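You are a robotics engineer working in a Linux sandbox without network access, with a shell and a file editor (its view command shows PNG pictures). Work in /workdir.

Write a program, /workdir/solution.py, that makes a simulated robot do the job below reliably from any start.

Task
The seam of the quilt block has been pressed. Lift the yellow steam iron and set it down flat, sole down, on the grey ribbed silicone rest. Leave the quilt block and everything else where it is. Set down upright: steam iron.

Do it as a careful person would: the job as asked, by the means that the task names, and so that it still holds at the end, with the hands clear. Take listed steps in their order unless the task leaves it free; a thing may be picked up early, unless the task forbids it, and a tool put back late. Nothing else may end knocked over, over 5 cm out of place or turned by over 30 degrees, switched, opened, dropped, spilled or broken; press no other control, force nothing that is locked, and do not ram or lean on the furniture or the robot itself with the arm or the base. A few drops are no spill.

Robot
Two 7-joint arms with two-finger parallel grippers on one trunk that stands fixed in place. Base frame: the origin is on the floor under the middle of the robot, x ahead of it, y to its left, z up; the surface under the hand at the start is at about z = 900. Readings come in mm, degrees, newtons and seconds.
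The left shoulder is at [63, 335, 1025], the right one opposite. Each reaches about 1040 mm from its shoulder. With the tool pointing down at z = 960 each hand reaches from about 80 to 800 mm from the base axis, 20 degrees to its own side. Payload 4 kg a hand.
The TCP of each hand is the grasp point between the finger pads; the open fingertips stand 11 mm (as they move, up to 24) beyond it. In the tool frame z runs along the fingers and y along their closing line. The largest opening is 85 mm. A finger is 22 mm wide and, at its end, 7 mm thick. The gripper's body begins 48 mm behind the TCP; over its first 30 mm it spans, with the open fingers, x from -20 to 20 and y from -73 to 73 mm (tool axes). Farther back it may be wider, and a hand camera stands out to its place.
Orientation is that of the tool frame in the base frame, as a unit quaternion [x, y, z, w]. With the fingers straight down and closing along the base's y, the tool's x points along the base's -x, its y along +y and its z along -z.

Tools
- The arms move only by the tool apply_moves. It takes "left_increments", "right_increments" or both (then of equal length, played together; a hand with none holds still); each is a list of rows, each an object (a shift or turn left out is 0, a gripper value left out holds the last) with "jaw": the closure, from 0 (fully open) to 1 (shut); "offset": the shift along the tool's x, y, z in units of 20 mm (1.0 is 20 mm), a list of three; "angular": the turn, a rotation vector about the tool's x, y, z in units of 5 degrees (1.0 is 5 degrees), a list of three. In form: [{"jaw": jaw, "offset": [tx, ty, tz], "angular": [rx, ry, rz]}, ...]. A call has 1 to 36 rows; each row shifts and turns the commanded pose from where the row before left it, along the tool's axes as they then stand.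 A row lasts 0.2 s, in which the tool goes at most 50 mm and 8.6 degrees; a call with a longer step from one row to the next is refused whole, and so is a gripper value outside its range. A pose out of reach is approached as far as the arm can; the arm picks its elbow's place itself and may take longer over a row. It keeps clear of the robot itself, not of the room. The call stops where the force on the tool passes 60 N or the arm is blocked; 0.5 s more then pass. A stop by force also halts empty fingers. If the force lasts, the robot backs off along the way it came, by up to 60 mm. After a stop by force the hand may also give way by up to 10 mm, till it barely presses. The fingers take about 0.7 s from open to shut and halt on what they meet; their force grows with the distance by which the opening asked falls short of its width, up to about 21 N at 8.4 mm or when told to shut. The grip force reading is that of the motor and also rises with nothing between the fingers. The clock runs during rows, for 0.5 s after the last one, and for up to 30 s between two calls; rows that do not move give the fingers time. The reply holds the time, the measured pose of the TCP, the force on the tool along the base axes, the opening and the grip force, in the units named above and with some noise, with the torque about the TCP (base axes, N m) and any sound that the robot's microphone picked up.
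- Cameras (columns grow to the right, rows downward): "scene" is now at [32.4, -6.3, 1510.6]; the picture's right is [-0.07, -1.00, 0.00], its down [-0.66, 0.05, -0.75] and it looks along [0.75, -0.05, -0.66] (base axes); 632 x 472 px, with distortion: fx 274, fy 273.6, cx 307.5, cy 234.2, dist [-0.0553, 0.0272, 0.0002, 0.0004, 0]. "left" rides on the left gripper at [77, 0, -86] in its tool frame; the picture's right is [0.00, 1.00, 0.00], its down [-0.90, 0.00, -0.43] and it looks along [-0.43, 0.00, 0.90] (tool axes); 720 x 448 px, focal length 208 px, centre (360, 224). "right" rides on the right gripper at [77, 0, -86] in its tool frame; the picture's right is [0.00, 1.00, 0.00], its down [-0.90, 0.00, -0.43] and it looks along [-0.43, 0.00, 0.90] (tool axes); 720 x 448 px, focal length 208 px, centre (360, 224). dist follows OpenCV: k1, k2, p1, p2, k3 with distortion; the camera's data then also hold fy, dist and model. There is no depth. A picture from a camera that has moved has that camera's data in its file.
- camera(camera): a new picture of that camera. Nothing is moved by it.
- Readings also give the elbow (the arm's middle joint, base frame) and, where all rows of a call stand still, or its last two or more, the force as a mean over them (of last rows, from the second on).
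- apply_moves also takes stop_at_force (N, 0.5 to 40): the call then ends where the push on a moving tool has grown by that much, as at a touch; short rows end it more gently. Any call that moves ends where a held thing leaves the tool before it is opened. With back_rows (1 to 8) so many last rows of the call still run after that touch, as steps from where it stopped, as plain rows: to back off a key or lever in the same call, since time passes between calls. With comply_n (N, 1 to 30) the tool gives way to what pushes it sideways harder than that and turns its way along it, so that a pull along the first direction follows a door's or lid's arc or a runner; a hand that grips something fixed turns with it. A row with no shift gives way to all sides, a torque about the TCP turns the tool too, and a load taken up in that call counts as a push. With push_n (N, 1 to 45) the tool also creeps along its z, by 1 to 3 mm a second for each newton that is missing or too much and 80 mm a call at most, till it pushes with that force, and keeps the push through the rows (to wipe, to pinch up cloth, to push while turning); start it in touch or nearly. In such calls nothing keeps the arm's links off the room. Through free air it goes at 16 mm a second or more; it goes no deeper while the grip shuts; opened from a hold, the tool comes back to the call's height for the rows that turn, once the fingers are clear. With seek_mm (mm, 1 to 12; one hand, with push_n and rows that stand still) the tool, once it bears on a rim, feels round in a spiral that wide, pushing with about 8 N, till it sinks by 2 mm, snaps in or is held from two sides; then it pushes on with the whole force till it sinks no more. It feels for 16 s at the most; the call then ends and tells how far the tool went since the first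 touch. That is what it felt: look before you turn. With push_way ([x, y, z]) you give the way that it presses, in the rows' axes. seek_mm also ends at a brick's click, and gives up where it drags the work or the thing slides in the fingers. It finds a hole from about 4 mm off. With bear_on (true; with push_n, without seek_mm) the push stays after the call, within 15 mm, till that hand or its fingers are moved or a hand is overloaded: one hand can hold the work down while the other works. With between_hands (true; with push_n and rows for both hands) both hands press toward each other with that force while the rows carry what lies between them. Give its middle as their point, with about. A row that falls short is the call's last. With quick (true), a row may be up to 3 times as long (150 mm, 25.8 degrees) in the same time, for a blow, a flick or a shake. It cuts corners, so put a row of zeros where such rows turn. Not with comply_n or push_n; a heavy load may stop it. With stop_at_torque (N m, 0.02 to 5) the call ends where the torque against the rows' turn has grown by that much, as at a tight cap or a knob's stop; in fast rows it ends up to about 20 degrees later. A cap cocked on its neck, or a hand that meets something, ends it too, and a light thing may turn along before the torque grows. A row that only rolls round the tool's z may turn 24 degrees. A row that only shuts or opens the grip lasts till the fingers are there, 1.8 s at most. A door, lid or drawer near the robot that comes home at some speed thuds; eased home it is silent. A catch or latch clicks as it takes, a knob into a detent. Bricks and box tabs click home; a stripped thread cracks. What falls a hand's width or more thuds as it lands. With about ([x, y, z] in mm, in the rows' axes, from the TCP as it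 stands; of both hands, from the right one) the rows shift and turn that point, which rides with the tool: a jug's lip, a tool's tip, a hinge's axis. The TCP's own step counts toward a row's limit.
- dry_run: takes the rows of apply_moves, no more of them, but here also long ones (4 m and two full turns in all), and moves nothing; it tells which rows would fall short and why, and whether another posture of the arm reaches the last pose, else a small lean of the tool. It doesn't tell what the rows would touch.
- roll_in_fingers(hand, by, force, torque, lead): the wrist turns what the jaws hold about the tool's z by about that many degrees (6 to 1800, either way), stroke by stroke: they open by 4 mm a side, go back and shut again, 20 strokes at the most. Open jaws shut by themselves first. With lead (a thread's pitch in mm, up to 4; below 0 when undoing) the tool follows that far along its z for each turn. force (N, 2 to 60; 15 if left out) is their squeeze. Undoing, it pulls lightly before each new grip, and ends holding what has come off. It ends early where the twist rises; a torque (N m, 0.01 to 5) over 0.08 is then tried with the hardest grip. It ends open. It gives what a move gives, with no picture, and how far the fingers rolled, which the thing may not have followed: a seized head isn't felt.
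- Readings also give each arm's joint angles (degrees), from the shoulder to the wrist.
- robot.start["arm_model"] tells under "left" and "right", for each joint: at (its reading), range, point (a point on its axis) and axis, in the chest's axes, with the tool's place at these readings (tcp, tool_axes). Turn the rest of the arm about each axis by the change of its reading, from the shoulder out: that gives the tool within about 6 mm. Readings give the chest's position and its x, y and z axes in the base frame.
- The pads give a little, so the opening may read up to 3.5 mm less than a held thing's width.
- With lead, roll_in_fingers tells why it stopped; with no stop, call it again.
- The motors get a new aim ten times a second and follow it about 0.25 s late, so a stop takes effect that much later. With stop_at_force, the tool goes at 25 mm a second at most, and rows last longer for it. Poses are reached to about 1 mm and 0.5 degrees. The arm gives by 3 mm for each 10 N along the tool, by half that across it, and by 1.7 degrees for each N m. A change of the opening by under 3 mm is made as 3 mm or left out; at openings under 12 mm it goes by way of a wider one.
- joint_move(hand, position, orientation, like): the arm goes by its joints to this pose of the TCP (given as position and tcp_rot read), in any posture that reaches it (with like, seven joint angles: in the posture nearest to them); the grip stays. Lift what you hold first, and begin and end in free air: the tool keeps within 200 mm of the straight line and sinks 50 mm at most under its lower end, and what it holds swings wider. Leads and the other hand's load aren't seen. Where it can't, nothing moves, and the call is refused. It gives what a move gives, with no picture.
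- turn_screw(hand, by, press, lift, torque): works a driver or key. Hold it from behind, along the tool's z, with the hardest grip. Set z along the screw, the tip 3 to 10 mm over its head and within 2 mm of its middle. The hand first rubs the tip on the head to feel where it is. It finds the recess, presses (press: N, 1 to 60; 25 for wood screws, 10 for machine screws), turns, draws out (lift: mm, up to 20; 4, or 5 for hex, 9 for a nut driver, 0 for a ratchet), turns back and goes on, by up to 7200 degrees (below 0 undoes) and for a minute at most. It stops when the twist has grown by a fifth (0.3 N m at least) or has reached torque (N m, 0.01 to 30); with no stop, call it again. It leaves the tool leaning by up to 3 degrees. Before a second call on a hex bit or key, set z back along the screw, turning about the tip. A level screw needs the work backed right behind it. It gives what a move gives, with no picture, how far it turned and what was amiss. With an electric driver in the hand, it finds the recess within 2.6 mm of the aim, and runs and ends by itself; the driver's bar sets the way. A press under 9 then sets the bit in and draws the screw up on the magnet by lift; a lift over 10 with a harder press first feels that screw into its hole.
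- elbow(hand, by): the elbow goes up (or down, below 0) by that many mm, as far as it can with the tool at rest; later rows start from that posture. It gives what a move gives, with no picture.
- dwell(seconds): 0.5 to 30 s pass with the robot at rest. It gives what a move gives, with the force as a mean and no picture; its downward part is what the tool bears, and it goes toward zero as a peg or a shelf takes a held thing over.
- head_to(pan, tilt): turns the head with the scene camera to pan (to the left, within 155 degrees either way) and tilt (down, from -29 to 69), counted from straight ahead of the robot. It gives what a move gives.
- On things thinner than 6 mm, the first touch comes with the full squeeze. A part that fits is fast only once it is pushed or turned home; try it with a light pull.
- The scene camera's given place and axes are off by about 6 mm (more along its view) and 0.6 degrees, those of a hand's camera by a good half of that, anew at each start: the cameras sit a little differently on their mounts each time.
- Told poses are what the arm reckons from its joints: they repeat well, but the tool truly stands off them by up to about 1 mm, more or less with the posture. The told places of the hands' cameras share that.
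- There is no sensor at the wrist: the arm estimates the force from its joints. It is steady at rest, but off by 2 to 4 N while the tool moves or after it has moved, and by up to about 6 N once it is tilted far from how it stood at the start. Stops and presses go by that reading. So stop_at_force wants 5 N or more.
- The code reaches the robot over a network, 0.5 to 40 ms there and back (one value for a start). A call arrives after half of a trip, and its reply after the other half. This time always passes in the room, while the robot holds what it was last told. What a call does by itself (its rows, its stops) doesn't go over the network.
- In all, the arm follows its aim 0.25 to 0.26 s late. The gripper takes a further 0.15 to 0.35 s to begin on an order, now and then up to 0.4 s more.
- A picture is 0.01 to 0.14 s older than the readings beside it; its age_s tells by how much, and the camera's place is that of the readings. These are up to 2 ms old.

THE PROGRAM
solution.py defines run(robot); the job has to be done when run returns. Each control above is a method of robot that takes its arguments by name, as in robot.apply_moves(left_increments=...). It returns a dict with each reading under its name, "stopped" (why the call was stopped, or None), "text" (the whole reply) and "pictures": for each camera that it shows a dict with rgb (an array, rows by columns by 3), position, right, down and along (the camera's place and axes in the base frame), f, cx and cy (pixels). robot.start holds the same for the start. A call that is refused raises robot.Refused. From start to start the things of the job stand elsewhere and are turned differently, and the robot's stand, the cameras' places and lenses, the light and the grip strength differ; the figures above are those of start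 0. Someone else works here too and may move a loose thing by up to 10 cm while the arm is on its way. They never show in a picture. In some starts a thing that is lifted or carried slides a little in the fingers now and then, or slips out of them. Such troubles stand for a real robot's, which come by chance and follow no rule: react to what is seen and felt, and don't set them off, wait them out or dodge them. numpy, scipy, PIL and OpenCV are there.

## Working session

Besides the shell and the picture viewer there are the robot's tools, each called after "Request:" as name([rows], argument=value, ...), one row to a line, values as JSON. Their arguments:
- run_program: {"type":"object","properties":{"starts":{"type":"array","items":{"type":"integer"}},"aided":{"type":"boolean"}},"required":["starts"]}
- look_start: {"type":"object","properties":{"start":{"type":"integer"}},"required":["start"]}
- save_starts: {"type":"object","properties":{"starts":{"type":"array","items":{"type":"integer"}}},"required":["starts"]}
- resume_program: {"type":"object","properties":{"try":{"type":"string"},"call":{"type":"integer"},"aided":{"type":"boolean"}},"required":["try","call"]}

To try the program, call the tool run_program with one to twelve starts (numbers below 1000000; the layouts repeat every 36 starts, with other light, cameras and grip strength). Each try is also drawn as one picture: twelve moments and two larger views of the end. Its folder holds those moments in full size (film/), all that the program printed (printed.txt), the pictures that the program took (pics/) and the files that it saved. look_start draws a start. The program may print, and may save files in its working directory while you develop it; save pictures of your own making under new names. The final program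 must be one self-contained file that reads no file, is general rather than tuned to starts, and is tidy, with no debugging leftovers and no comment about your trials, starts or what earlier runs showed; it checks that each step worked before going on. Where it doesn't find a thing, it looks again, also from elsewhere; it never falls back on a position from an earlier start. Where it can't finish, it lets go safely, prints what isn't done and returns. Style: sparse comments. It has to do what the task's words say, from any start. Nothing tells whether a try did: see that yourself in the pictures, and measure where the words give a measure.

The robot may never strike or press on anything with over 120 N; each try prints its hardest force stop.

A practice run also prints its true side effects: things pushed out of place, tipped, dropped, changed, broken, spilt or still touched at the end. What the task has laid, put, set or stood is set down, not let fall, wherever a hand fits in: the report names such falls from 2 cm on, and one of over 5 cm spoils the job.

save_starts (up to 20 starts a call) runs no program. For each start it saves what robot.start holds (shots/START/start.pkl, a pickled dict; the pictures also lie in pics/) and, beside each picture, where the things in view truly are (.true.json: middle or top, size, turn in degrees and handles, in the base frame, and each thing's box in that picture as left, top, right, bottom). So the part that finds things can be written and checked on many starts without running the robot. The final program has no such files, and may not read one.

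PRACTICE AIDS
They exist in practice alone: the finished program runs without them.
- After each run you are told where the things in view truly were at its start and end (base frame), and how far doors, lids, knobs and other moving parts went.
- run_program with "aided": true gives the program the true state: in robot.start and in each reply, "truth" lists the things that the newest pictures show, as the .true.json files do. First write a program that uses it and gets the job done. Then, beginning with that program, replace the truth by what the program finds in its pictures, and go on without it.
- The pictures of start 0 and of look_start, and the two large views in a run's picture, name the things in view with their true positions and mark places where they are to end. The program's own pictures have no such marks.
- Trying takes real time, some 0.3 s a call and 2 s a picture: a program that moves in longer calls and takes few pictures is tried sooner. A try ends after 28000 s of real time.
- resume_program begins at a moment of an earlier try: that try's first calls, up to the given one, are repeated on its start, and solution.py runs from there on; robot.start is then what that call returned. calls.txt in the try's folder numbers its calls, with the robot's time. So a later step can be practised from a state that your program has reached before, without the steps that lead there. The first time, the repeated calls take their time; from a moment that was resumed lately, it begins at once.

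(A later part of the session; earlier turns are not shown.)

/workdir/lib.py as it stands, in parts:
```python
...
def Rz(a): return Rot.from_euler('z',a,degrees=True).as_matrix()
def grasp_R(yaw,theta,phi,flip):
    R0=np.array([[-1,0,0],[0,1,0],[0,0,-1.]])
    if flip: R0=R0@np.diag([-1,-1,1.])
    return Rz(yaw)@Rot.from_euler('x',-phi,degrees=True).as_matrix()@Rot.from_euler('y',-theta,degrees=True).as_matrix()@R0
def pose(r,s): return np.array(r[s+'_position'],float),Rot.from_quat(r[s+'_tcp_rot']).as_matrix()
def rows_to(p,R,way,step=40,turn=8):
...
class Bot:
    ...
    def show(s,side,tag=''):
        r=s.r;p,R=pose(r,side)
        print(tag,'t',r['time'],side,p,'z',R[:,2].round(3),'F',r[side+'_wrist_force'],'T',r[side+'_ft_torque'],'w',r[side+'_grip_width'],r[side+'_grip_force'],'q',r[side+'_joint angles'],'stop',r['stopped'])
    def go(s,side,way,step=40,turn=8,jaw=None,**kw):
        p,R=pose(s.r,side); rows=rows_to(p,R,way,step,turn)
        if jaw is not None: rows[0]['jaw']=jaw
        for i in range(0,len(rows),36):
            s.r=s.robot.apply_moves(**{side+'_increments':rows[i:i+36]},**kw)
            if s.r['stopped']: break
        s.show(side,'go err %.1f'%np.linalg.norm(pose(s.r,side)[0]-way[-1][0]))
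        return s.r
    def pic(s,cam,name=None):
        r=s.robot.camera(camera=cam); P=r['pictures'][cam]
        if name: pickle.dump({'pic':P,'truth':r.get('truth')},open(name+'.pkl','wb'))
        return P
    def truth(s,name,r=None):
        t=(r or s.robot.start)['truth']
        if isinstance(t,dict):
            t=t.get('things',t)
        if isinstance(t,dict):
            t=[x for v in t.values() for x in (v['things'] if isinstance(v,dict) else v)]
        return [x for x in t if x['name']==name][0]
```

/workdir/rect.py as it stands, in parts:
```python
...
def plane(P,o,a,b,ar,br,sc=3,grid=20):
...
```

```bash
cd /workdir; cat >> lib.py <<'E'
def look_at(eye,target,up=(0,0,1.)):
    # tool pose that puts the hand camera at eye, looking at target
    a=np.array(target,float)-eye;a/=np.linalg.norm(a);r=np.cross(a,up);r/=np.linalg.norm(r);d=np.cross(a,r)
    C=np.array([[0,1,0],[-.9028,0,-.4301],[-.4301,0,.9028]]).T
    R=np.column_stack([r,d,a])@C.T
    return np.array(eye,float)-R@[77,0,-86],R
def jm(b,side,p,R,like=None):
    kw={'like':list(map(float,like))} if like is not None else {}
    try: b.r=b.robot.joint_move(hand=side,position=list(map(float,p)),orientation=Rot.from_matrix(R).as_quat().tolist(),**kw)
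    except b.robot.Refused as e: print('refused',e)
    b.show(side,'jm')
def tr(b,tag,side='right',cams=('scene',),names=('steam iron','started quilt block','sewn centre patches','iron cord')):
    T={}
    for c in cams:
        r=b.robot.camera(camera=c);pickle.dump({'pic':r['pictures'][c],'truth':r.get('truth')},open(f'{tag}_{c}.pkl','wb'))
        for t in r.get('truth',[]): T[t['name']]=t
    b.r=b.robot.dwell(seconds=0.5); b.show(side,tag)
    for n in names:
        if n in T:
            t=T[n];print('     ',n,{k:t[k] for k in('centre','yaw','tilt','foot_top_z','handles','corners') if k in t})
    return T
E
cat > body.py <<'E'
def run(robot):
    b=Bot(robot)
    I=b.truth('steam iron'); c=np.array(I['centre']); yaw=I['yaw']
    def W(u,v,z,c=c,yaw=yaw): 
        q=c+Rz(yaw)@[u,v,0]; q[2]=z; return q
    robot.head_to(pan=0,tilt=48)
    jm(b,'left',*look_at(np.array([620,230,1150.]),W(-60,0,1030)),like=[0,20,0,90,0,40,-30])
    th=38; u0=-34; ph=20
    G=grasp_R(yaw,th,ph,1); g=W(u0,0,1053)
    b.go('right',[(np.array([500,-220,1180.]),grasp_R(-64,0,0,0)),(g-G[:,2]*100,G)])
    b.pic('right','pre')
    b.go('right',[(g,G)],step=20)
    tr(b,'open',cams=('left',))
    b.r=robot.apply_moves(right_increments=[{'jaw':1},{},{}]); b.show('right','closed')
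    tr(b,'closed',cams=('right',))
    p,R=pose(b.r,'right')
    b.r=robot.apply_moves(right_increments=[{'offset':(R.T@[0,0,8]/20).tolist()},{},{},{}]); b.show('right','up')
    for k in range(6):
        b.r=robot.apply_moves(right_increments=[{'offset':(R.T@[-10,0,0]/20).tolist()}]*3); b.show('right','in')
        tr(b,f'in{k}',cams=('left',))
    b.r=robot.apply_moves(right_increments=[{'offset':(R.T@[0,0,5]/20).tolist()}]*4)
    tr(b,'up',cams=('left','scene','right'))
E
cat lib.py body.py > solution.py
```

```text
(no output)
```

Request:
run_program(starts=[34], aided=true)

```text
start 34: the program ran to its end; ended at 29 s after 34 calls; force stops 0; side effects: iron is still touched; iron dial is still touched; picture: runs/007_start34/film.png
truly, at the start (base frame, mm): steam iron middle [891.0, -40.0, 997.0], turned 52.0 degrees; silicone iron rest middle [484.0, 195.0, 903.0], turned -11.0 degrees; iron cord middle [669.0, 265.0, 921.0]
truly, at the end (base frame, mm): steam iron middle [710.0, -41.0, 1022.0], turned 51.0 degrees; silicone iron rest middle [484.0, 195.0, 903.0], turned -11.0 degrees; iron steam button middle [721.0, -12.0, 1087.0], slid to -0.0 (shut 0.0, open 4.0); iron spray button middle [737.0, -25.0, 1087.0], slid to -0.0 (shut 0.0, open 4.0); iron heat dial middle [634.0, -136.0, 1102.0], turned to -0.0 degrees (shut 0.0, open 210.0); iron filler lid middle [769.0, 31.0, 1055.0], turned to -0.0 degrees (shut 0.0, open 88.0); sewn centre patches middle [883.0, 19.0, 926.0], its own corners [[849.0, 45.0, 926.0], [860.0, -18.0, 926.0], [917.0, -8.0, 926.0], [907.0, 55.0, 926.0]], 100% lying open; started quilt block middle [902.0, 9.0, 926.0], its own corners [[800.0, 83.0, 926.0], [829.0, -93.0, 926.0], [1004.0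, -64.0, 930.0], [975.0, 111.0, 926.0]], 100% lying open; checked fabric strip middle [733.0, -282.0, 903.0], its own corners [[688.0, -251.0, 903.0], [688.0, -289.0, 903.0], [779.0, -310.0, 903.0], [778.0, -273.0, 903.0]], 100% lying open; flowered fabric strip middle [734.0, -287.0, 904.0], its own corners [[689.0, -257.0, 904.0], [690.0, -294.0, 904.0], [780.0, -315.0, 903.0], [779.0, -278.0, 903.0]], 100% lying open; dotted fabric strip middle [736.0, -290.0, 906.0], its own corners [[687.0, -267.0, 906.0], [692.0, -302.0, 903.0], [785.0, -313.0, 904.0], [779.0, -276.0, 903.0]], 100% lying open; iron cord middle [619.0, 272.0, 926.0]; sewn leaf patch middle [926.0, 25.0, 926.0], its own corners [[908.0, 55.0, 926.0], [918.0, -8.0, 926.0], [944.0, -4.0, 926.0], [934.0, 59.0, 926.0]], 100% lying open; pressing board middle [934.0, 90.0, 914.0], turned -91.0 degrees; pale dotted fabric strip middle [733.0, -367.0, 903.0], its own corners [[679.0, -333.0, 903.0], [678.0, -370.0, 903.0], [787.0, -399.0, 903.0], [788.0, -361.0, 903.0]], 100% lying open; pale flowered fabric strip middle [735.0, -371.0, 904.0], its own corners [[677.0, -344.0, 904.0], [681.0, -381.0, 903.0], [792.0, -396.0, 903.0], [789.0, -358.0, 903.0]], 100% lying open
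truly, parts that move: iron heat dial turns from 0 (shut) to 210 (open) degrees: 0 at the start, 0 to 0 on the way, -0 at the end; iron steam button slides from 0 (shut) to 4 (open) mm: -0 at the start, -0 to -0 on the way, -0 at the end; iron spray button slides from 0 (shut) to 4 (open) mm: -0 at the start, -0 to -0 on the way, -0 at the end; iron filler lid turns from 0 (shut) to 88 (open) degrees: -0 at the start, -0 to -0 on the way, -0 at the end; bobbin cover slides from 0 (shut) to 45 (open) mm: 0 at the start, 0 to 0 on the way, 0 at the end; thread tension dial turns from -90 (shut) to 90 (open) degrees: -0 at the start, -0 to -0 on the way, -0 at the end
2, -13.1] T [0.0, 0.03, -0.26] w 35.2 41.8 q [30.1, 30.2, 18.4, 80.6, -32.1, 31.7, 63.2] stop None
      steam iron {'centre': [741.0, -39.0, 997.0], 'yaw': 52.0, 'tilt': 0, 'foot_top_z': [925.0, 1069.0], 'handles': [[721.0, -66.0, 1056.0]]}
      started quilt block {'centre': [902.0, 9.0, 926.0], 'corners': [[1004.0, -64.0, 930.0], [975.0, 111.0, 926.0], [800.0, 82.0, 926.0], [829.0, -93.0, 926.0]]}
      sewn centre patches {'centre': [883.0, 19.0, 926.0], 'corners': [[917.0, -8.0, 926.0], [907.0, 55.0, 926.0], [849.0, 45.0, 926.0], [860.0, -18.0, 926.0]]}
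      iron cord {'centre': [623.0, 271.0, 920.0], 'corners': [[800.0, 578.0, 955.0], [668.0, 551.0, 906.0], [538.0, -29.0, 925.0], [615.0, -104.0, 1017.0]]}
in t 24.3 right [ 690.8  -66.2 1053.8] z [ 0.591  0.316 -0.742] F [0.2, -0.8, -11.6] T [-0.06, 0.12, 0.06] w 35.2 41.9 q [32.3, 26.6, 18.5, 86.4, -30.9, 29.2, 62.3] stop None
in5 t 25.4 right [ 691.3  -67.1 1054.1] z [ 0.592  0.318 -0.741] F [-0.8, -1.7, -12.1] T [0.06, 0.03, 0.1] w 35.2 41.4 q [32.1, 26.6, 18.4, 86.4, -30.9, 29.2, 62.4] stop None
      steam iron {'centre': [712.0, -39.0, 997.0], 'yaw': 52.0, 'tilt': 1, 'foot_top_z': [925.0, 1070.0], 'handles': [[691.0, -66.0, 1056.0]]}
      started quilt block {'centre': [902.0, 9.0, 926.0], 'corners': [[1004.0, -64.0, 930.0], [975.0, 111.0, 926.0], [800.0, 82.0, 926.0], [829.0, -93.0, 926.0]]}
      sewn centre patches {'centre': [883.0, 19.0, 926.0], 'corners': [[917.0, -8.0, 926.0], [907.0, 55.0, 926.0], [849.0, 45.0, 926.0], [860.0, -18.0, 926.0]]}
      iron cord {'centre': [618.0, 271.0, 920.0], 'corners': [[800.0, 578.0, 955.0], [668.0, 550.0, 906.0], [522.0, -36.0, 929.0], [586.0, -104.0, 1018.0]]}
up t 28.7 right [ 689.7  -66.9 1079.2] z [ 0.59   0.312 -0.745] F [-0.9, -0.8, -14.5] T [-0.3, -0.04, -0.15] w 35.2 41.5 q [33.6, 25.4, 20.5, 83.4, -28.3, 33.5, 59.1] stop None
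      steam iron {'centre': [710.0, -41.0, 1022.0], 'yaw': 51.0, 'tilt': 2, 'foot_top_z': [946.0, 1097.0], 'handles': [[690.0, -66.0, 1081.0]]}
      started quilt block {'centre': [902.0, 9.0, 926.0], 'corners': [[1004.0, -64.0, 930.0], [975.0, 111.0, 926.0], [800.0, 83.0, 926.0], [829.0, -93.0, 926.0]]}
      sewn centre patches {'centre': [883.0, 19.0, 926.0], 'corners': [[917.0, -8.0, 926.0], [907.0, 55.0, 926.0], [849.0, 45.0, 926.0], [860.0, -18.0, 926.0]]}
      iron cord {'centre': [619.0, 272.0, 926.0], 'corners': [[800.0, 578.0, 955.0], [668.0, 550.0, 906.0], [544.0, -64.0, 1005.0], [584.0, -104.0, 1045.0]]}
```

```bash
cd /workdir; grep -v '^   ' runs/007_start34/printed.txt | cut -c1-200; grep 'steam iron' runs/007_start34/printed.txt | cut -c1-150; cat > showpk.py <<'E'
import sys,pickle
from PIL import Image
out,cols=sys.argv[1],int(sys.argv[2]); ims=[Image.fromarray(pickle.load(open(f,'rb'))['pic']['rgb']) for f in sys.argv[3:]]
w=max(i.width for i in ims);h=max(i.height for i in ims)
W=Image.new('RGB',(w*cols,h*((len(ims)+cols-1)//cols)))
for j,i in enumerate(ims): W.paste(i,((j%cols)*w,(j//cols)*h))
W.save(out)
E
cd runs/007_start34; python3 ../../showpk.py ../../pics/b.png 2 open_left.pkl in4_left.pkl up_left.pkl up_scene.pkl
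```

```text
refused it found no way there; nothing moved
jm t 0.0 left [ 419.2  189.5 1125. ] z [ 0.  0. -1.] F [0.0, 0.0, 0.0] T [0.0, 0.0, 0.0] w 85.2 0.1 q [-27.6, 24.0, -75.5, 79.6, 23.3, 93.7, 134.9] stop None
go err 0.5 t 5.3 right [ 811.1  -98.3 1127.2] z [ 0.589  0.32  -0.742] F [0.0, 0.4, 1.9] T [-0.26, 0.11, -0.13] w 85.2 0.0 q [21.7, 40.3, 21.5, 49.2, -32.5, 54.2, 59.0] stop None
go err 1.0 t 7.0 right [ 870.3  -67.5 1052.3] z [ 0.594  0.317 -0.739] F [-0.9, -0.3, 0.3] T [-0.07, -0.08, -0.13] w 85.2 0.1 q [20.6, 52.7, 20.3, 38.3, -33.1, 51.5, 56.7] stop None
open t 8.1 right [ 870.2  -67.4 1052.5] z [ 0.595  0.319 -0.738] F [-1.1, -0.3, 0.6] T [-0.07, -0.09, -0.13] w 85.2 0.0 q [20.6, 52.6, 20.3, 38.4, -33.1, 51.4, 56.7] stop None
closed t 10.0 right [ 869.9  -67.2 1052.6] z [ 0.594  0.318 -0.739] F [-1.0, 0.4, 1.3] T [-0.2, -0.03, -0.12] w 35.2 42.1 q [20.7, 52.5, 20.3, 38.5, -33.1, 51.3, 56.8] stop None
closed t 11.0 right [ 869.9  -67.2 1052.6] z [ 0.594  0.318 -0.739] F [-1.0, 0.5, 1.3] T [-0.18, -0.02, -0.14] w 35.2 41.5 q [20.7, 52.5, 20.3, 38.5, -33.1, 51.3, 56.8] stop None
up t 12.3 right [ 871.1  -67.6 1052.7] z [ 0.593  0.316 -0.741] F [-1.7, -0.7, -6.2] T [-0.09, -0.04, -0.08] w 35.2 42.1 q [20.6, 52.8, 20.4, 37.7, -33.0, 51.9, 56.4] stop None
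in t 13.5 right [ 841.2  -66.8 1052.9] z [ 0.594  0.317 -0.739] F [0.1, -1.0, -10.5] T [0.01, 0.14, -0.2] w 35.2 42.5 q [22.7, 47.1, 19.3, 49.5, -32.7, 46.2, 59.1] stop None
in0 t 14.5 right [ 841.4  -66.7 1052.7] z [ 0.593  0.316 -0.741] F [-0.9, -0.2, -11.2] T [0.09, -0.14, -0.21] w 35.2 41.7 q [22.7, 47.2, 19.3, 49.3, -32.7, 46.3, 59.1] stop None
in t 15.6 right [ 810.9  -66.9 1053.3] z [ 0.591  0.316 -0.742] F [-1.4, 1.1, -12.0] T [-0.15, -0.09, -0.32] w 35.2 41.7 q [24.5, 42.4, 18.6, 58.4, -32.1, 42.2, 60.4] stop None
in1 t 16.7 right [ 811.4  -67.3 1053.2] z [ 0.592  0.318 -0.741] F [-2.3, -0.5, -11.9] T [-0.13, -0.32, -0.12] w 35.2 41.8 q [24.4, 42.4, 18.5, 58.5, -32.2, 42.1, 60.6] stop None
in t 17.8 right [ 780.8  -66.7 1053.2] z [ 0.593  0.316 -0.741] F [-0.1, -0.4, -11.6] T [0.05, 0.01, -0.16] w 35.2 41.7 q [26.1, 38.0, 17.9, 66.7, -31.7, 38.1, 61.5] stop None
in2 t 18.9 right [ 781.   -66.4 1053.2] z [ 0.593  0.316 -0.741] F [-2.5, -0.8, -12.0] T [-0.04, -0.3, -0.28] w 35.2 41.6 q [26.1, 38.0, 17.8, 66.8, -31.8, 37.9, 61.6] stop None
in t 20.0 right [ 750.9  -65.7 1053.4] z [ 0.591  0.316 -0.742] F [-1.1, -1.0, -13.1] T [0.12, -0.2, -0.18] w 35.2 41.5 q [28.8, 34.1, 19.1, 73.8, -32.6, 35.2, 62.7] stop None
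in3 t 21.0 right [ 751.   -66.4 1053. ] z [ 0.593  0.316 -0.741] F [-2.7, 0.3, -12.0] T [-0.09, -0.2, -0.31] w 35.2 41.1 q [28.5, 34.1, 18.8, 74.1, -32.8, 34.9, 63.1] stop None
in t 22.2 right [ 720.5  -66.7 1053.5] z [ 0.59   0.317 -0.742] F [-1.6, -0.3, -12.9] T [0.06, -0.09, -0.29] w 35.2 42.1 q [30.3, 30.2, 18.6, 80.5, -31.8, 31.9, 62.9] stop None
in4 t 23.2 right [ 721.   -67.2 1053.6] z [ 0.593  0.318 -0.739] F [0.0, 0.2, -13.1] T [0.0, 0.03, -0.26] w 35.2 41.8 q [30.1, 30.2, 18.4, 80.6, -32.1, 31.7, 63.2] stop None
in t 24.3 right [ 690.8  -66.2 1053.8] z [ 0.591  0.316 -0.742] F [0.2, -0.8, -11.6] T [-0.06, 0.12, 0.06] w 35.2 41.9 q [32.3, 26.6, 18.5, 86.4, -30.9, 29.2, 62.3] stop None
in5 t 25.4 right [ 691.3  -67.1 1054.1] z [ 0.592  0.318 -0.741] F [-0.8, -1.7, -12.1] T [0.06, 0.03, 0.1] w 35.2 41.4 q [32.1, 26.6, 18.4, 86.4, -30.9, 29.2, 62.4] stop None
up t 28.7 right [ 689.7  -66.9 1079.2] z [ 0.59   0.312 -0.745] F [-0.9, -0.8, -14.5] T [-0.3, -0.04, -0.15] w 35.2 41.5 q [33.6, 25.4, 20.5, 83.4, -28.3, 33.5, 59.1] stop None
      steam iron {'centre': [891.0, -40.0, 997.0], 'yaw': 52.0, 'tilt': 0, 'foot_top_z': [925.0, 1068.0], 'handles': [[870.0, -67.0, 1055.0]]}
      steam iron {'centre': [891.0, -40.0, 997.0], 'yaw': 52.0, 'tilt': 0, 'foot_top_z': [925.0, 1068.0], 'handles': [[870.0, -67.0, 1055.0]]}
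      steam iron {'centre': [862.0, -39.0, 997.0], 'yaw': 52.0, 'tilt': 0, 'foot_top_z': [925.0, 1069.0], 'handles': [[841.0, -66.0, 1055.0]]}
      steam iron {'centre': [832.0, -39.0, 997.0], 'yaw': 52.0, 'tilt': 0, 'foot_top_z': [926.0, 1069.0], 'handles': [[811.0, -66.0, 1055.0]]}
      steam iron {'centre': [802.0, -39.0, 997.0], 'yaw': 52.0, 'tilt': 0, 'foot_top_z': [926.0, 1068.0], 'handles': [[781.0, -66.0, 1055.0]]}
      steam iron {'centre': [772.0, -38.0, 997.0], 'yaw': 52.0, 'tilt': 0, 'foot_top_z': [926.0, 1068.0], 'handles': [[751.0, -65.0, 1055.0]]}
      steam iron {'centre': [741.0, -39.0, 997.0], 'yaw': 52.0, 'tilt': 0, 'foot_top_z': [925.0, 1069.0], 'handles': [[721.0, -66.0, 1056.0]]}
      steam iron {'centre': [712.0, -39.0, 997.0], 'yaw': 52.0, 'tilt': 1, 'foot_top_z': [925.0, 1070.0], 'handles': [[691.0, -66.0, 1056.0]]}
      steam iron {'centre': [710.0, -41.0, 1022.0], 'yaw': 51.0, 'tilt': 2, 'foot_top_z': [946.0, 1097.0], 'handles': [[690.0, -66.0, 1081.0]]}
```

View /workdir/pics/b.png

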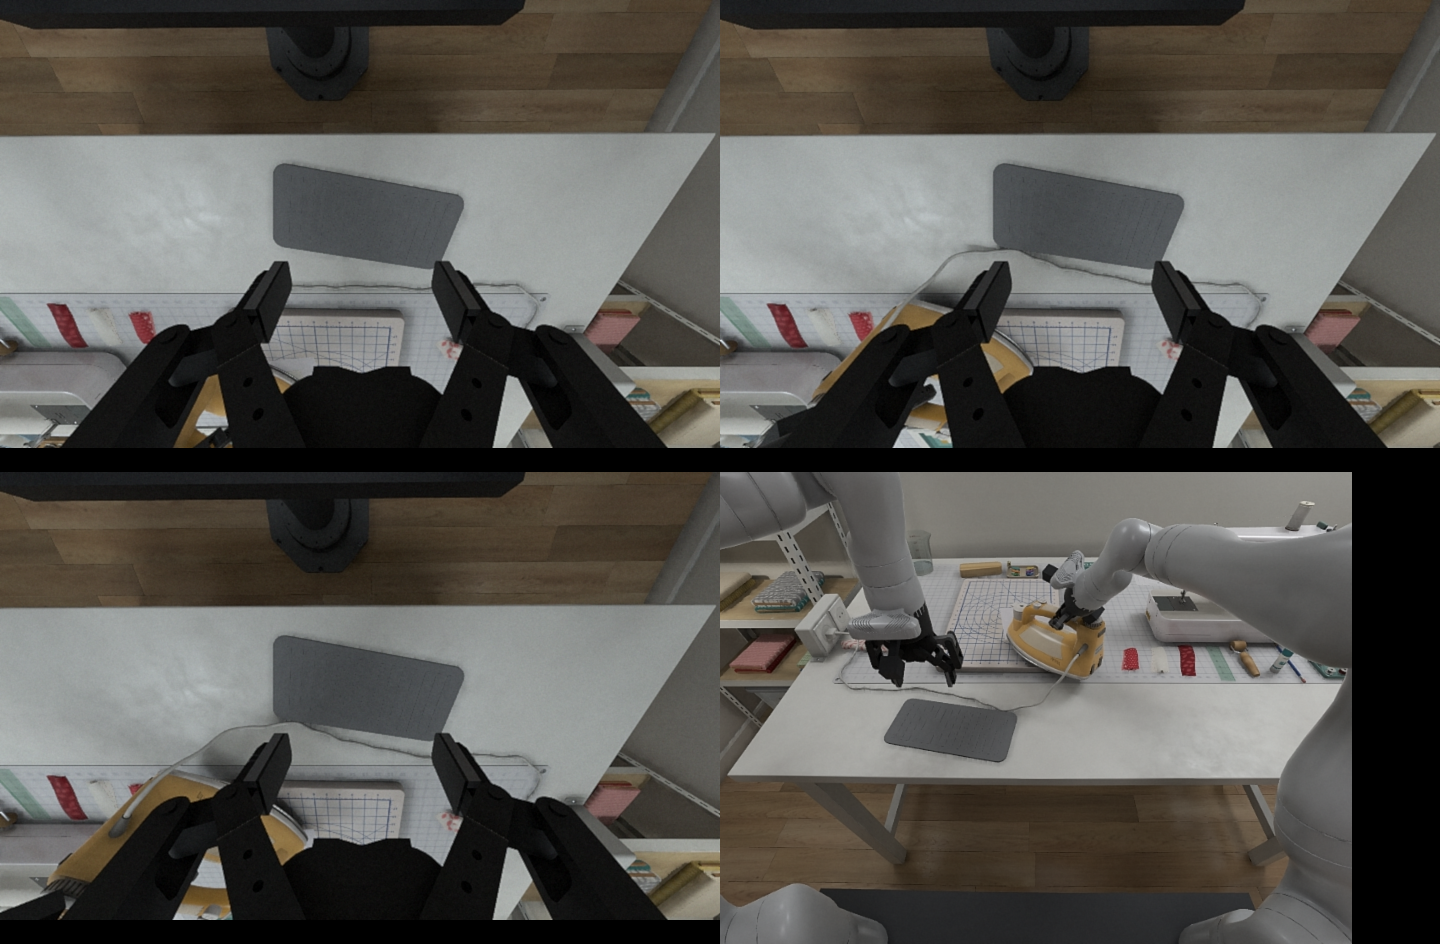

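```bash
cd /workdir; cat > body.py <<'E'
def run(robot):
    b=Bot(robot)
    robot.head_to(pan=-10,tilt=40)
    b.go('left',[(np.array([380,330,1150.]),grasp_R(-30,0,0,0))])
    b.go('right',[(np.array([380,-60,1150.]),grasp_R(-90,0,0,0))],jaw=0.55)
    r=b.r; p,R=pose(b.r,'right')
    for i,(q,Q) in enumerate([([360,-60,1200.],grasp_R(-100,0,-40,0)),([330,-50,1230.],grasp_R(-100,0,-35,0))]):
        b.go('right',[(np.array(q),Q)])
        P=b.pic('scene'); pickle.dump({'pic':P,'pose':pose(b.r,'right')},open(f'g{i}.pkl','wb'))
E
cat lib.py body.py > solution.py
```

```text
(no output)
```

Request:
run_program(starts=[34])

```text
start 34: the program ran to its end; ended at 8 s after 7 calls; force stops 0; side effects: none; picture: runs/008_start34/film.png
truly, at the start (base frame, mm): steam iron middle [891.0, -40.0, 997.0], turned 52.0 degrees; silicone iron rest middle [484.0, 195.0, 903.0], turned -11.0 degrees; iron cord middle [669.0, 265.0, 921.0]
truly, at the end (base frame, mm): steam iron middle [891.0, -40.0, 997.0], turned 52.0 degrees; silicone iron rest middle [484.0, 195.0, 903.0], turned -11.0 degrees; iron cord middle [669.0, 265.0, 921.0]
truly, parts that move: iron heat dial turns from 0 (shut) to 210 (open) degrees: 0 at the start, 0 to 0 on the way, 0 at the end
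go err 0.4 t 2.6 left [ 379.6  330.  1150. ] z [ 0.003 -0.003 -1.   ] F [-1.1, -1.7, 1.5] T [0.25, -0.03, -0.24] w 85.2 0.0 q [-62.4, 32.6, -107.9, 85.3, 31.7, 103.3, 169.5] stop None
go err 0.7 t 5.5 right [ 379.7  -59.4 1150. ] z [-0.003  0.    -1.   ] F [-0.4, 1.2, 1.3] T [-0.3, -0.15, 0.04] w 38.7 0.1 q [43.5, 14.6, 5.1, 70.4, -1.4, 95.3, 51.2] stop None
go err 0.7 t 7.2 right [ 360.   -60.5 1200.5] z [ 0.636 -0.107 -0.764] F [0.3, -0.4, 0.1] T [0.03, 0.1, -0.12] w 38.7 0.0 q [64.9, 0.9, -6.1, 90.7, 40.0, 82.7, 6.2] stop None
go err 0.7 t 8.3 right [ 330.   -49.7 1229.4] z [ 0.567 -0.098 -0.818] F [-0.5, -1.2, -1.2] T [0.12, -0.05, 0.0] w 38.7 0.0 q [65.8, 1.9, -7.3, 81.2, 35.0, 91.6, 9.5] stop None
```

```bash
cd /workdir; python3 -c "
from rect import *
import pickle
out=[]
for i in (0,1):
    d=pickle.load(open(f'runs/008_start34/g{i}.pkl','rb'));p,R=d['pose'];P=dict(d['pic'])
    print(R.T@(P['position']-p))
    P['rgb']=(255*(P['rgb']/255.)**.55).astype(np.uint8)
    out.append(plane(P,p,R[:,0],-R[:,2],(-120,130),(-40,220),sc=3))
cv2.imwrite('pics/b.png',np.hstack(out)[...,::-1])
"
```

```text
[  -9.91810472  -51.60276026 -451.59615403]
[ -17.36611824  -82.2005661  -403.52369803]
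```

View /workdir/pics/b.png

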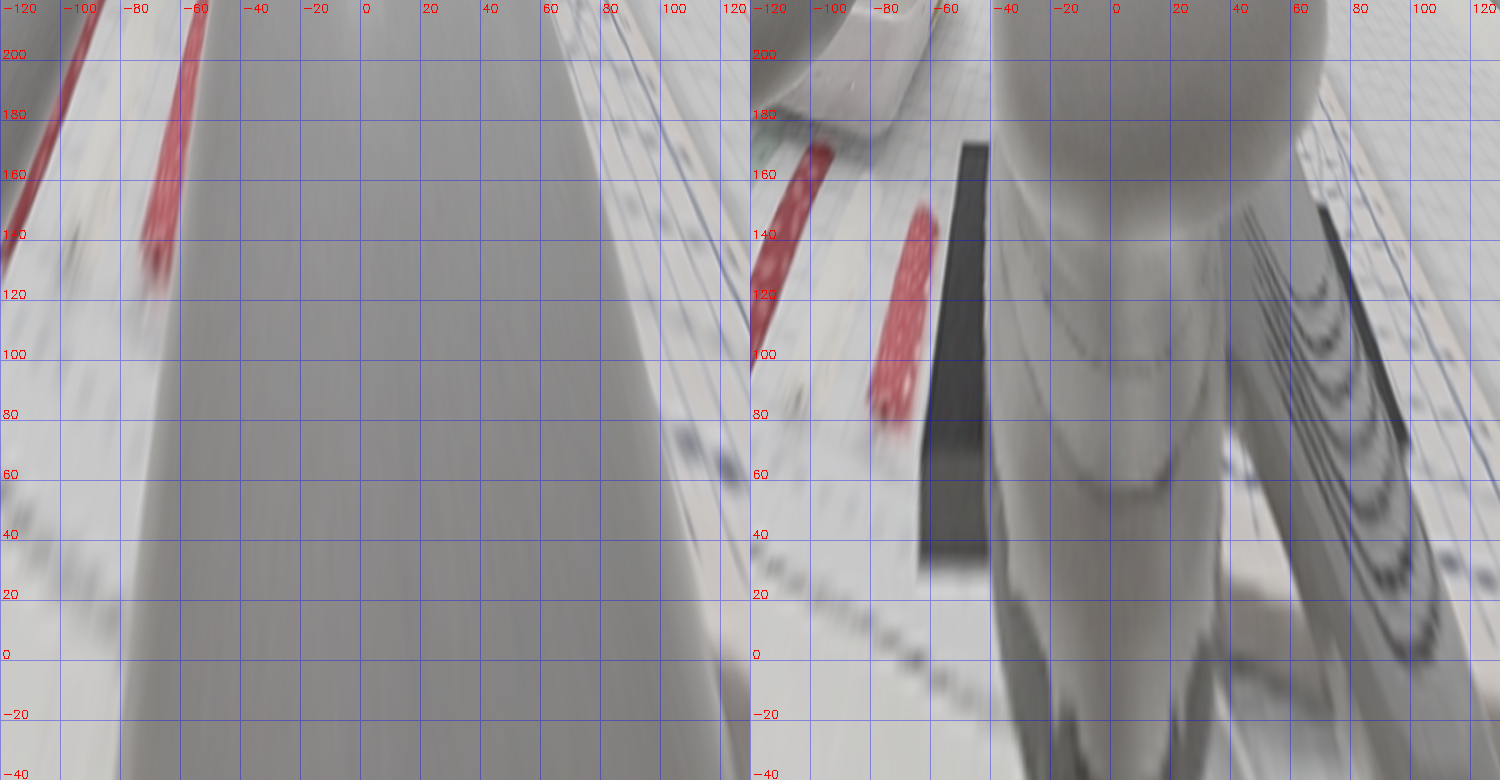

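```bash
cd /workdir; sed -i 's/\[(\[360,-60,1200.\],grasp_R(-100,0,-40,0)),(\[330,-50,1230.\],grasp_R(-100,0,-35,0))\]/[([360,-60,1150.],grasp_R(-100,0,0,0)),([300,-60,1120.],grasp_R(-100,0,25,0))]/' body.py; grep -n enumerate body.py; cat lib.py body.py > solution.py
```

```text
7:    for i,(q,Q) in enumerate([([360,-60,1150.],grasp_R(-100,0,0,0)),([300,-60,1120.],grasp_R(-100,0,25,0))]):
```

Request:
run_program(starts=[34], aided=true)

```text
start 34: the program ran to its end; ended at 8 s after 7 calls; force stops 0; side effects: none; picture: runs/009_start34/film.png
truly, at the start (base frame, mm): steam iron middle [891.0, -40.0, 997.0], turned 52.0 degrees; silicone iron rest middle [484.0, 195.0, 903.0], turned -11.0 degrees; iron cord middle [669.0, 265.0, 921.0]
truly, at the end (base frame, mm): steam iron middle [891.0, -40.0, 997.0], turned 52.0 degrees; silicone iron rest middle [484.0, 195.0, 903.0], turned -11.0 degrees; iron cord middle [669.0, 265.0, 921.0]
truly, parts that move: iron heat dial turns from 0 (shut) to 210 (open) degrees: 0 at the start, 0 to 0 on the way, 0 at the end
go err 1.0 t 2.5 left [ 379.   330.  1149.8] z [ 0.003 -0.003 -1.   ] F [0.1, -1.3, 1.4] T [0.26, 0.11, -0.22] w 85.2 0.0 q [-62.5, 32.5, -108.0, 85.4, 31.7, 103.3, 169.8] stop None
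go err 0.9 t 5.5 right [ 380.3  -59.2 1150.3] z [-0.003  0.006 -1.   ] F [0.2, 1.0, 2.5] T [-0.3, -0.04, 0.01] w 38.7 0.1 q [43.4, 14.5, 5.1, 70.5, -1.6, 95.1, 51.2] stop None
go err 1.2 t 6.4 right [ 359.1  -60.4 1149.3] z [ 0.001 -0.004 -1.   ] F [2.6, 1.3, -1.3] T [-0.12, 0.32, 0.05] w 38.7 0.1 q [46.2, 12.2, 5.5, 73.6, -0.9, 94.4, 39.0] stop None
go err 1.3 t 7.8 right [ 301.   -60.5 1120.6] z [-0.418  0.069 -0.906] F [-0.2, 0.6, 1.5] T [-0.06, -0.19, 0.08] w 38.7 0.1 q [38.8, 18.2, 7.5, 76.1, -19.0, 104.7, 47.2] stop None
```

```bash
cd /workdir; python3 -c "
from rect import *
import pickle
out=[]
for i in (0,1):
    d=pickle.load(open(f'runs/009_start34/g{i}.pkl','rb'));p,R=d['pose'];P=dict(d['pic'])
    print(R.T@(P['position']-p))
    P['rgb']=(255*(P['rgb']/255.)**.55).astype(np.uint8)
    out.append(plane(P,p,R[:,0],-R[:,2],(-120,130),(-40,220),sc=3))
cv2.imwrite('pics/b.png',np.hstack(out)[...,::-1])
"
```

```text
[ -14.85747967 -329.14959928 -363.52965022]
[  -3.19509104 -412.91339641 -239.23933301]
```

View /workdir/pics/b.png

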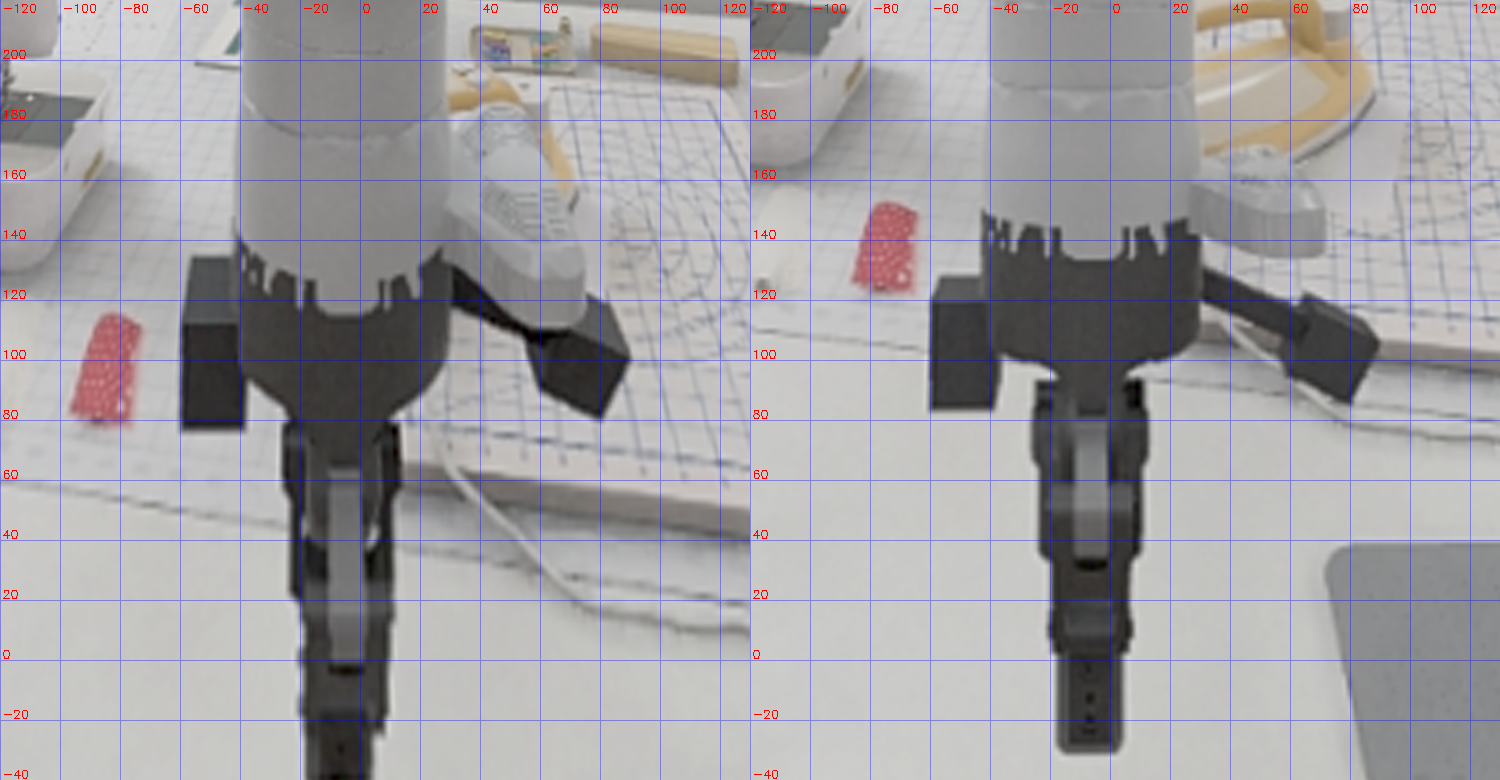

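```bash
cd /workdir; cat >> lib.py <<'E'
def path(keys,step=15,turn=3):
    # keys: (x,y,z,yaw,theta,phi)
    way=[]
    keys=np.array(keys,float)
    for a,c in zip(keys,keys[1:]):
        n=max(1,int(np.ceil(max(np.linalg.norm((c-a)[:3])/step,np.linalg.norm((c-a)[3:])/turn))))
        for i in range(1,n+1):
            k=a+(c-a)*i/n; way.append((k[:3],grasp_R(k[3],k[4],k[5],1)))
    return way
def play(b,side,cmd,way,**kw):
    rows=rows_to(*cmd,way,45,8.3)
    for i in range(0,len(rows),36):
        b.r=b.robot.apply_moves(**{side+'_increments':rows[i:i+36]},**kw)
        if b.r['stopped']: break
    b.show(side,'play err %.1f'%np.linalg.norm(pose(b.r,side)[0]-way[-1][0]))
    return way[-1]
def rel(b,T):
    if 'steam iron' in T:
        p,R=pose(b.r,'right');t=T['steam iron'];h=np.array(t['handles'][0]);d=Rz(-t['yaw'])@(h-t['centre'])
        print('      handle in tool',(R.T@(h-p)).round(1),'nose-up',round(np.degrees(np.arctan2(-d[0],d[2]))-30,1),'roll',round(np.degrees(np.arctan2(d[1],d[2])),1))
E
cat > body.py <<'E'
def run(robot):
    b=Bot(robot)
    I=b.truth('steam iron'); c=np.array(I['centre']); yaw=I['yaw']
    robot.head_to(pan=0,tilt=48)
    b.go('left',[(np.array([380,440,1150.]),grasp_R(-70,0,0,0))])
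    th=27; u0=-33; ph=28
    G=grasp_R(yaw,th,ph,1); g=c+Rz(yaw)@[u0,0,0]; g[2]=1052
    b.go('right',[(np.array([500,-220,1180.]),grasp_R(-64,0,0,0)),(g-G[:,2]*100,G)])
    b.pic('right','pre')
    b.go('right',[(g,G)],step=20)
    b.r=robot.apply_moves(right_increments=[{'jaw':1},{},{}]); b.show('right','closed')
    N=('steam iron',)
    rel(b,tr(b,'closed',cams=('right',),names=N))
    K=[(*g,yaw,th,ph),(*(g+[0,0,10]),yaw,th,ph),(*(g+[-90,0,14]),yaw,th,ph),(*(g+[-150,0,40]),yaw,th,ph)]
    cmd=play(b,'right',(g,G),path(K,step=8));k=K[-1]
    rel(b,tr(b,'lift',names=N))
    for i,n in enumerate([(650,-130,1092,52,27,ph),(650,-130,1092,52,15,ph),(650,-130,1092,52,0,ph),(620,-130,1092,10,-10,ph),(570,-130,1092,-40,-20,ph),(550,-130,1092,-83,-25,ph),(560,70,1092,-83,-25,ph),(490,70,1070,-83,-25,ph)]):
        cmd=play(b,'right',cmd,path([k,n]));k=n
        rel(b,tr(b,f's{i}',names=N))
    b.pic('right','endr')
E
cat lib.py body.py > solution.py
```

```text
(no output)
```

Request:
run_program(starts=[0], aided=true)

```text
start 0: the program ran to its end; ended at 53 s after 36 calls; force stops 0; side effects: iron is still touched; picture: runs/010_start0/film.png
truly, at the start (base frame, mm): steam iron middle [891.0, -90.0, 997.0], turned 52.0 degrees; silicone iron rest middle [493.0, 36.0, 903.0], turned -173.0 degrees; iron heat dial middle [814.0, -187.0, 1073.0], turned to 0.0 degrees (shut 0.0, open 210.0); checked fabric strip middle [733.0, -332.0, 903.0], its own corners [[688.0, -301.0, 903.0], [688.0, -339.0, 903.0], [779.0, -360.0, 903.0], [778.0, -323.0, 903.0]], 100% lying open; flowered fabric strip middle [735.0, -337.0, 904.0], its own corners [[689.0, -307.0, 904.0], [690.0, -344.0, 904.0], [780.0, -365.0, 903.0], [779.0, -328.0,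 903.0]], 100% lying open; dotted fabric strip middle [736.0, -340.0, 906.0], its own corners [[687.0, -316.0, 906.0], [693.0, -352.0, 903.0], [785.0, -363.0, 904.0], [779.0, -326.0, 903.0]], 100% lying open; iron cord middle [669.0, 215.0, 921.0]
truly, at the end (base frame, mm): steam iron middle [430.0, -143.0, 974.0], turned -19.0 degrees; silicone iron rest middle [493.0, 36.0, 903.0], turned -173.0 degrees; iron spray button middle [451.0, -164.0, 1039.0], slid to -0.0 (shut 0.0, open 4.0); iron steam button middle [458.0, -144.0, 1040.0], slid to -0.0 (shut 0.0, open 4.0); iron heat dial middle [311.0, -106.0, 1050.0], turned to 0.0 degrees (shut 0.0, open 210.0); iron cord middle [547.0, 239.0, 924.0]; checked fabric strip middle [733.0, -332.0, 903.0], its own corners [[688.0, -301.0, 903.0], [688.0, -339.0, 903.0], [779.0, -360.0, 903.0], [778.0, -323.0, 903.0]], 100% lying open; flowered fabric strip middle [735.0, -337.0, 904.0], its own corners [[689.0, -307.0, 904.0], [690.0, -344.0, 904.0], [780.0, -365.0, 903.0], [779.0, -328.0, 903.0]], 100% lying open; dotted fabric strip middle [736.0, -340.0, 906.0], its own corners [[687.0, -316.0, 906.0], [693.0, -352.0, 903.0], [785.0, -363.0, 904.0], [779.0, -326.0, 903.0]], 100% lying open; pale dotted fabric strip middle [733.0, -417.0, 903.0], its own corners [[680.0, -383.0, 903.0], [678.0, -420.0, 903.0], [787.0, -448.0, 903.0], [788.0, -411.0, 903.0]], 100% lying open
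truly, parts that move: iron heat dial turns from 0 (shut) to 210 (open) degrees: 0 at the start, 0 to 0 on the way, 0 at the end; iron steam button slides from 0 (shut) to 4 (open) mm: -0 at the start, -0 to -0 on the way, -0 at the end; iron filler lid turns from 0 (shut) to 88 (open) degrees: -0 at the start, -0 to -0 on the way, -0 at the end; thread tension dial turns from -90 (shut) to 90 (open) degrees: -0 at the start, -0 to -0 on the way, -0 at the end; iron spray button slides from 0 (shut) to 4 (open) mm: -0 at the start, -0 to -0 on the way, -0 at the end; bobbin cover slides from 0 (shut) to 45 (open) mm: 0 at the start, 0 to 0 on the way, 0 at the end
117.4, 3.8] stop None
      steam iron {'centre': [645.0, -122.0, 1028.0], 'yaw': 12.0, 'tilt': 14, 'foot_top_z': [919.0, 1137.0], 'handles': [[626.0, -131.0, 1092.0]]}
      handle in tool [ 1.1  0.6 -2.8] nose-up -12.3 roll -4.3
play err 37.8 t 39.3 right [ 594.4 -152.5 1074. ] z [-0.085 -0.425 -0.901] F [-0.1, -3.0, -14.6] T [-0.14, -0.18, 0.02] w 34.4 18.8 q [34.2, 52.7, 26.5, 25.0, 2.3, 117.4, -14.6] stop None
s4 t 40.4 right [ 594.4 -152.6 1074. ] z [-0.083 -0.425 -0.901] F [-0.2, -3.0, -14.4] T [-0.15, -0.22, 0.02] w 34.4 19.3 q [34.2, 52.7, 26.5, 25.0, 2.3, 117.3, -14.6] stop None
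      steam iron {'centre': [622.0, -143.0, 1016.0], 'yaw': -4.0, 'tilt': 14, 'foot_top_z': [913.0, 1119.0], 'handles': [[596.0, -152.0, 1077.0]]}
      handle in tool [ 1.3  0.8 -3.1] nose-up -7.5 roll -10.0
play err 52.9 t 43.9 right [ 580.6 -166.  1068.3] z [-0.198 -0.239 -0.951] F [-1.9, -1.1, -15.5] T [-0.22, -0.3, 0.07] w 34.8 19.3 q [24.1, 49.7, 8.1, 28.2, 3.9, 117.7, -37.2] stop None
s5 t 45.0 right [ 580.3 -166.3 1068.3] z [-0.201 -0.233 -0.952] F [-1.2, -2.0, -14.7] T [-0.18, -0.23, 0.03] w 34.8 19.6 q [23.9, 49.5, 8.0, 28.5, 3.7, 117.6, -37.1] stop None
      steam iron {'centre': [606.0, -161.0, 1007.0], 'yaw': -24.0, 'tilt': 21, 'foot_top_z': [887.0, 1127.0], 'handles': [[582.0, -167.0, 1070.0]]}
      handle in tool [ 1.6  0.6 -1.8] nose-up -12.8 roll -13.6
play err 228.1 t 48.4 right [ 406.7  -86.  1027.3] z [-0.192 -0.216 -0.957] F [4.5, -3.0, 13.0] T [0.23, -0.05, -0.06] w 35.2 20.4 q [39.1, 29.0, 3.2, 73.7, 1.9, 93.7, -57.1] stop None
s6 t 49.5 right [ 406.5  -86.  1027.2] z [-0.192 -0.215 -0.958] F [4.1, -3.2, 13.2] T [0.25, -0.04, -0.06] w 35.2 20.1 q [39.1, 29.0, 3.2, 73.7, 1.9, 93.8, -57.0] stop None
      steam iron {'centre': [444.0, -94.0, 976.0], 'yaw': -17.0, 'tilt': 3, 'foot_top_z': [896.0, 1056.0], 'handles': [[408.0, -85.0, 1033.0]]}
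      handle in tool [ 0.4  0.2 -6.1] nose-up 3.0 roll -1.9
play err 243.3 t 51.6 right [ 393.7 -141.9  999.1] z [-0.171 -0.215 -0.962] F [0.6, 6.7, 27.4] T [0.3, -0.34, 0.27] w 37.6 6.6 q [35.7, 23.8, 3.8, 87.4, 3.8, 84.0, -53.2] stop None
s7 t 52.7 right [ 393.6 -142.2  999.1] z [-0.172 -0.219 -0.961] F [0.6, 6.6, 28.9] T [0.08, -0.23, 0.26] w 37.6 6.2 q [35.8, 23.8, 3.8, 87.3, 3.8, 84.1, -53.2] stop None
      steam iron {'centre': [430.0, -142.0, 974.0], 'yaw': -19.0, 'tilt': 3, 'foot_top_z': [899.0, 1049.0], 'handles': [[397.0, -134.0, 1032.0]]}
      handle in tool [ -2.6   0.2 -34. ] nose-up 0.2 roll -3.1
```

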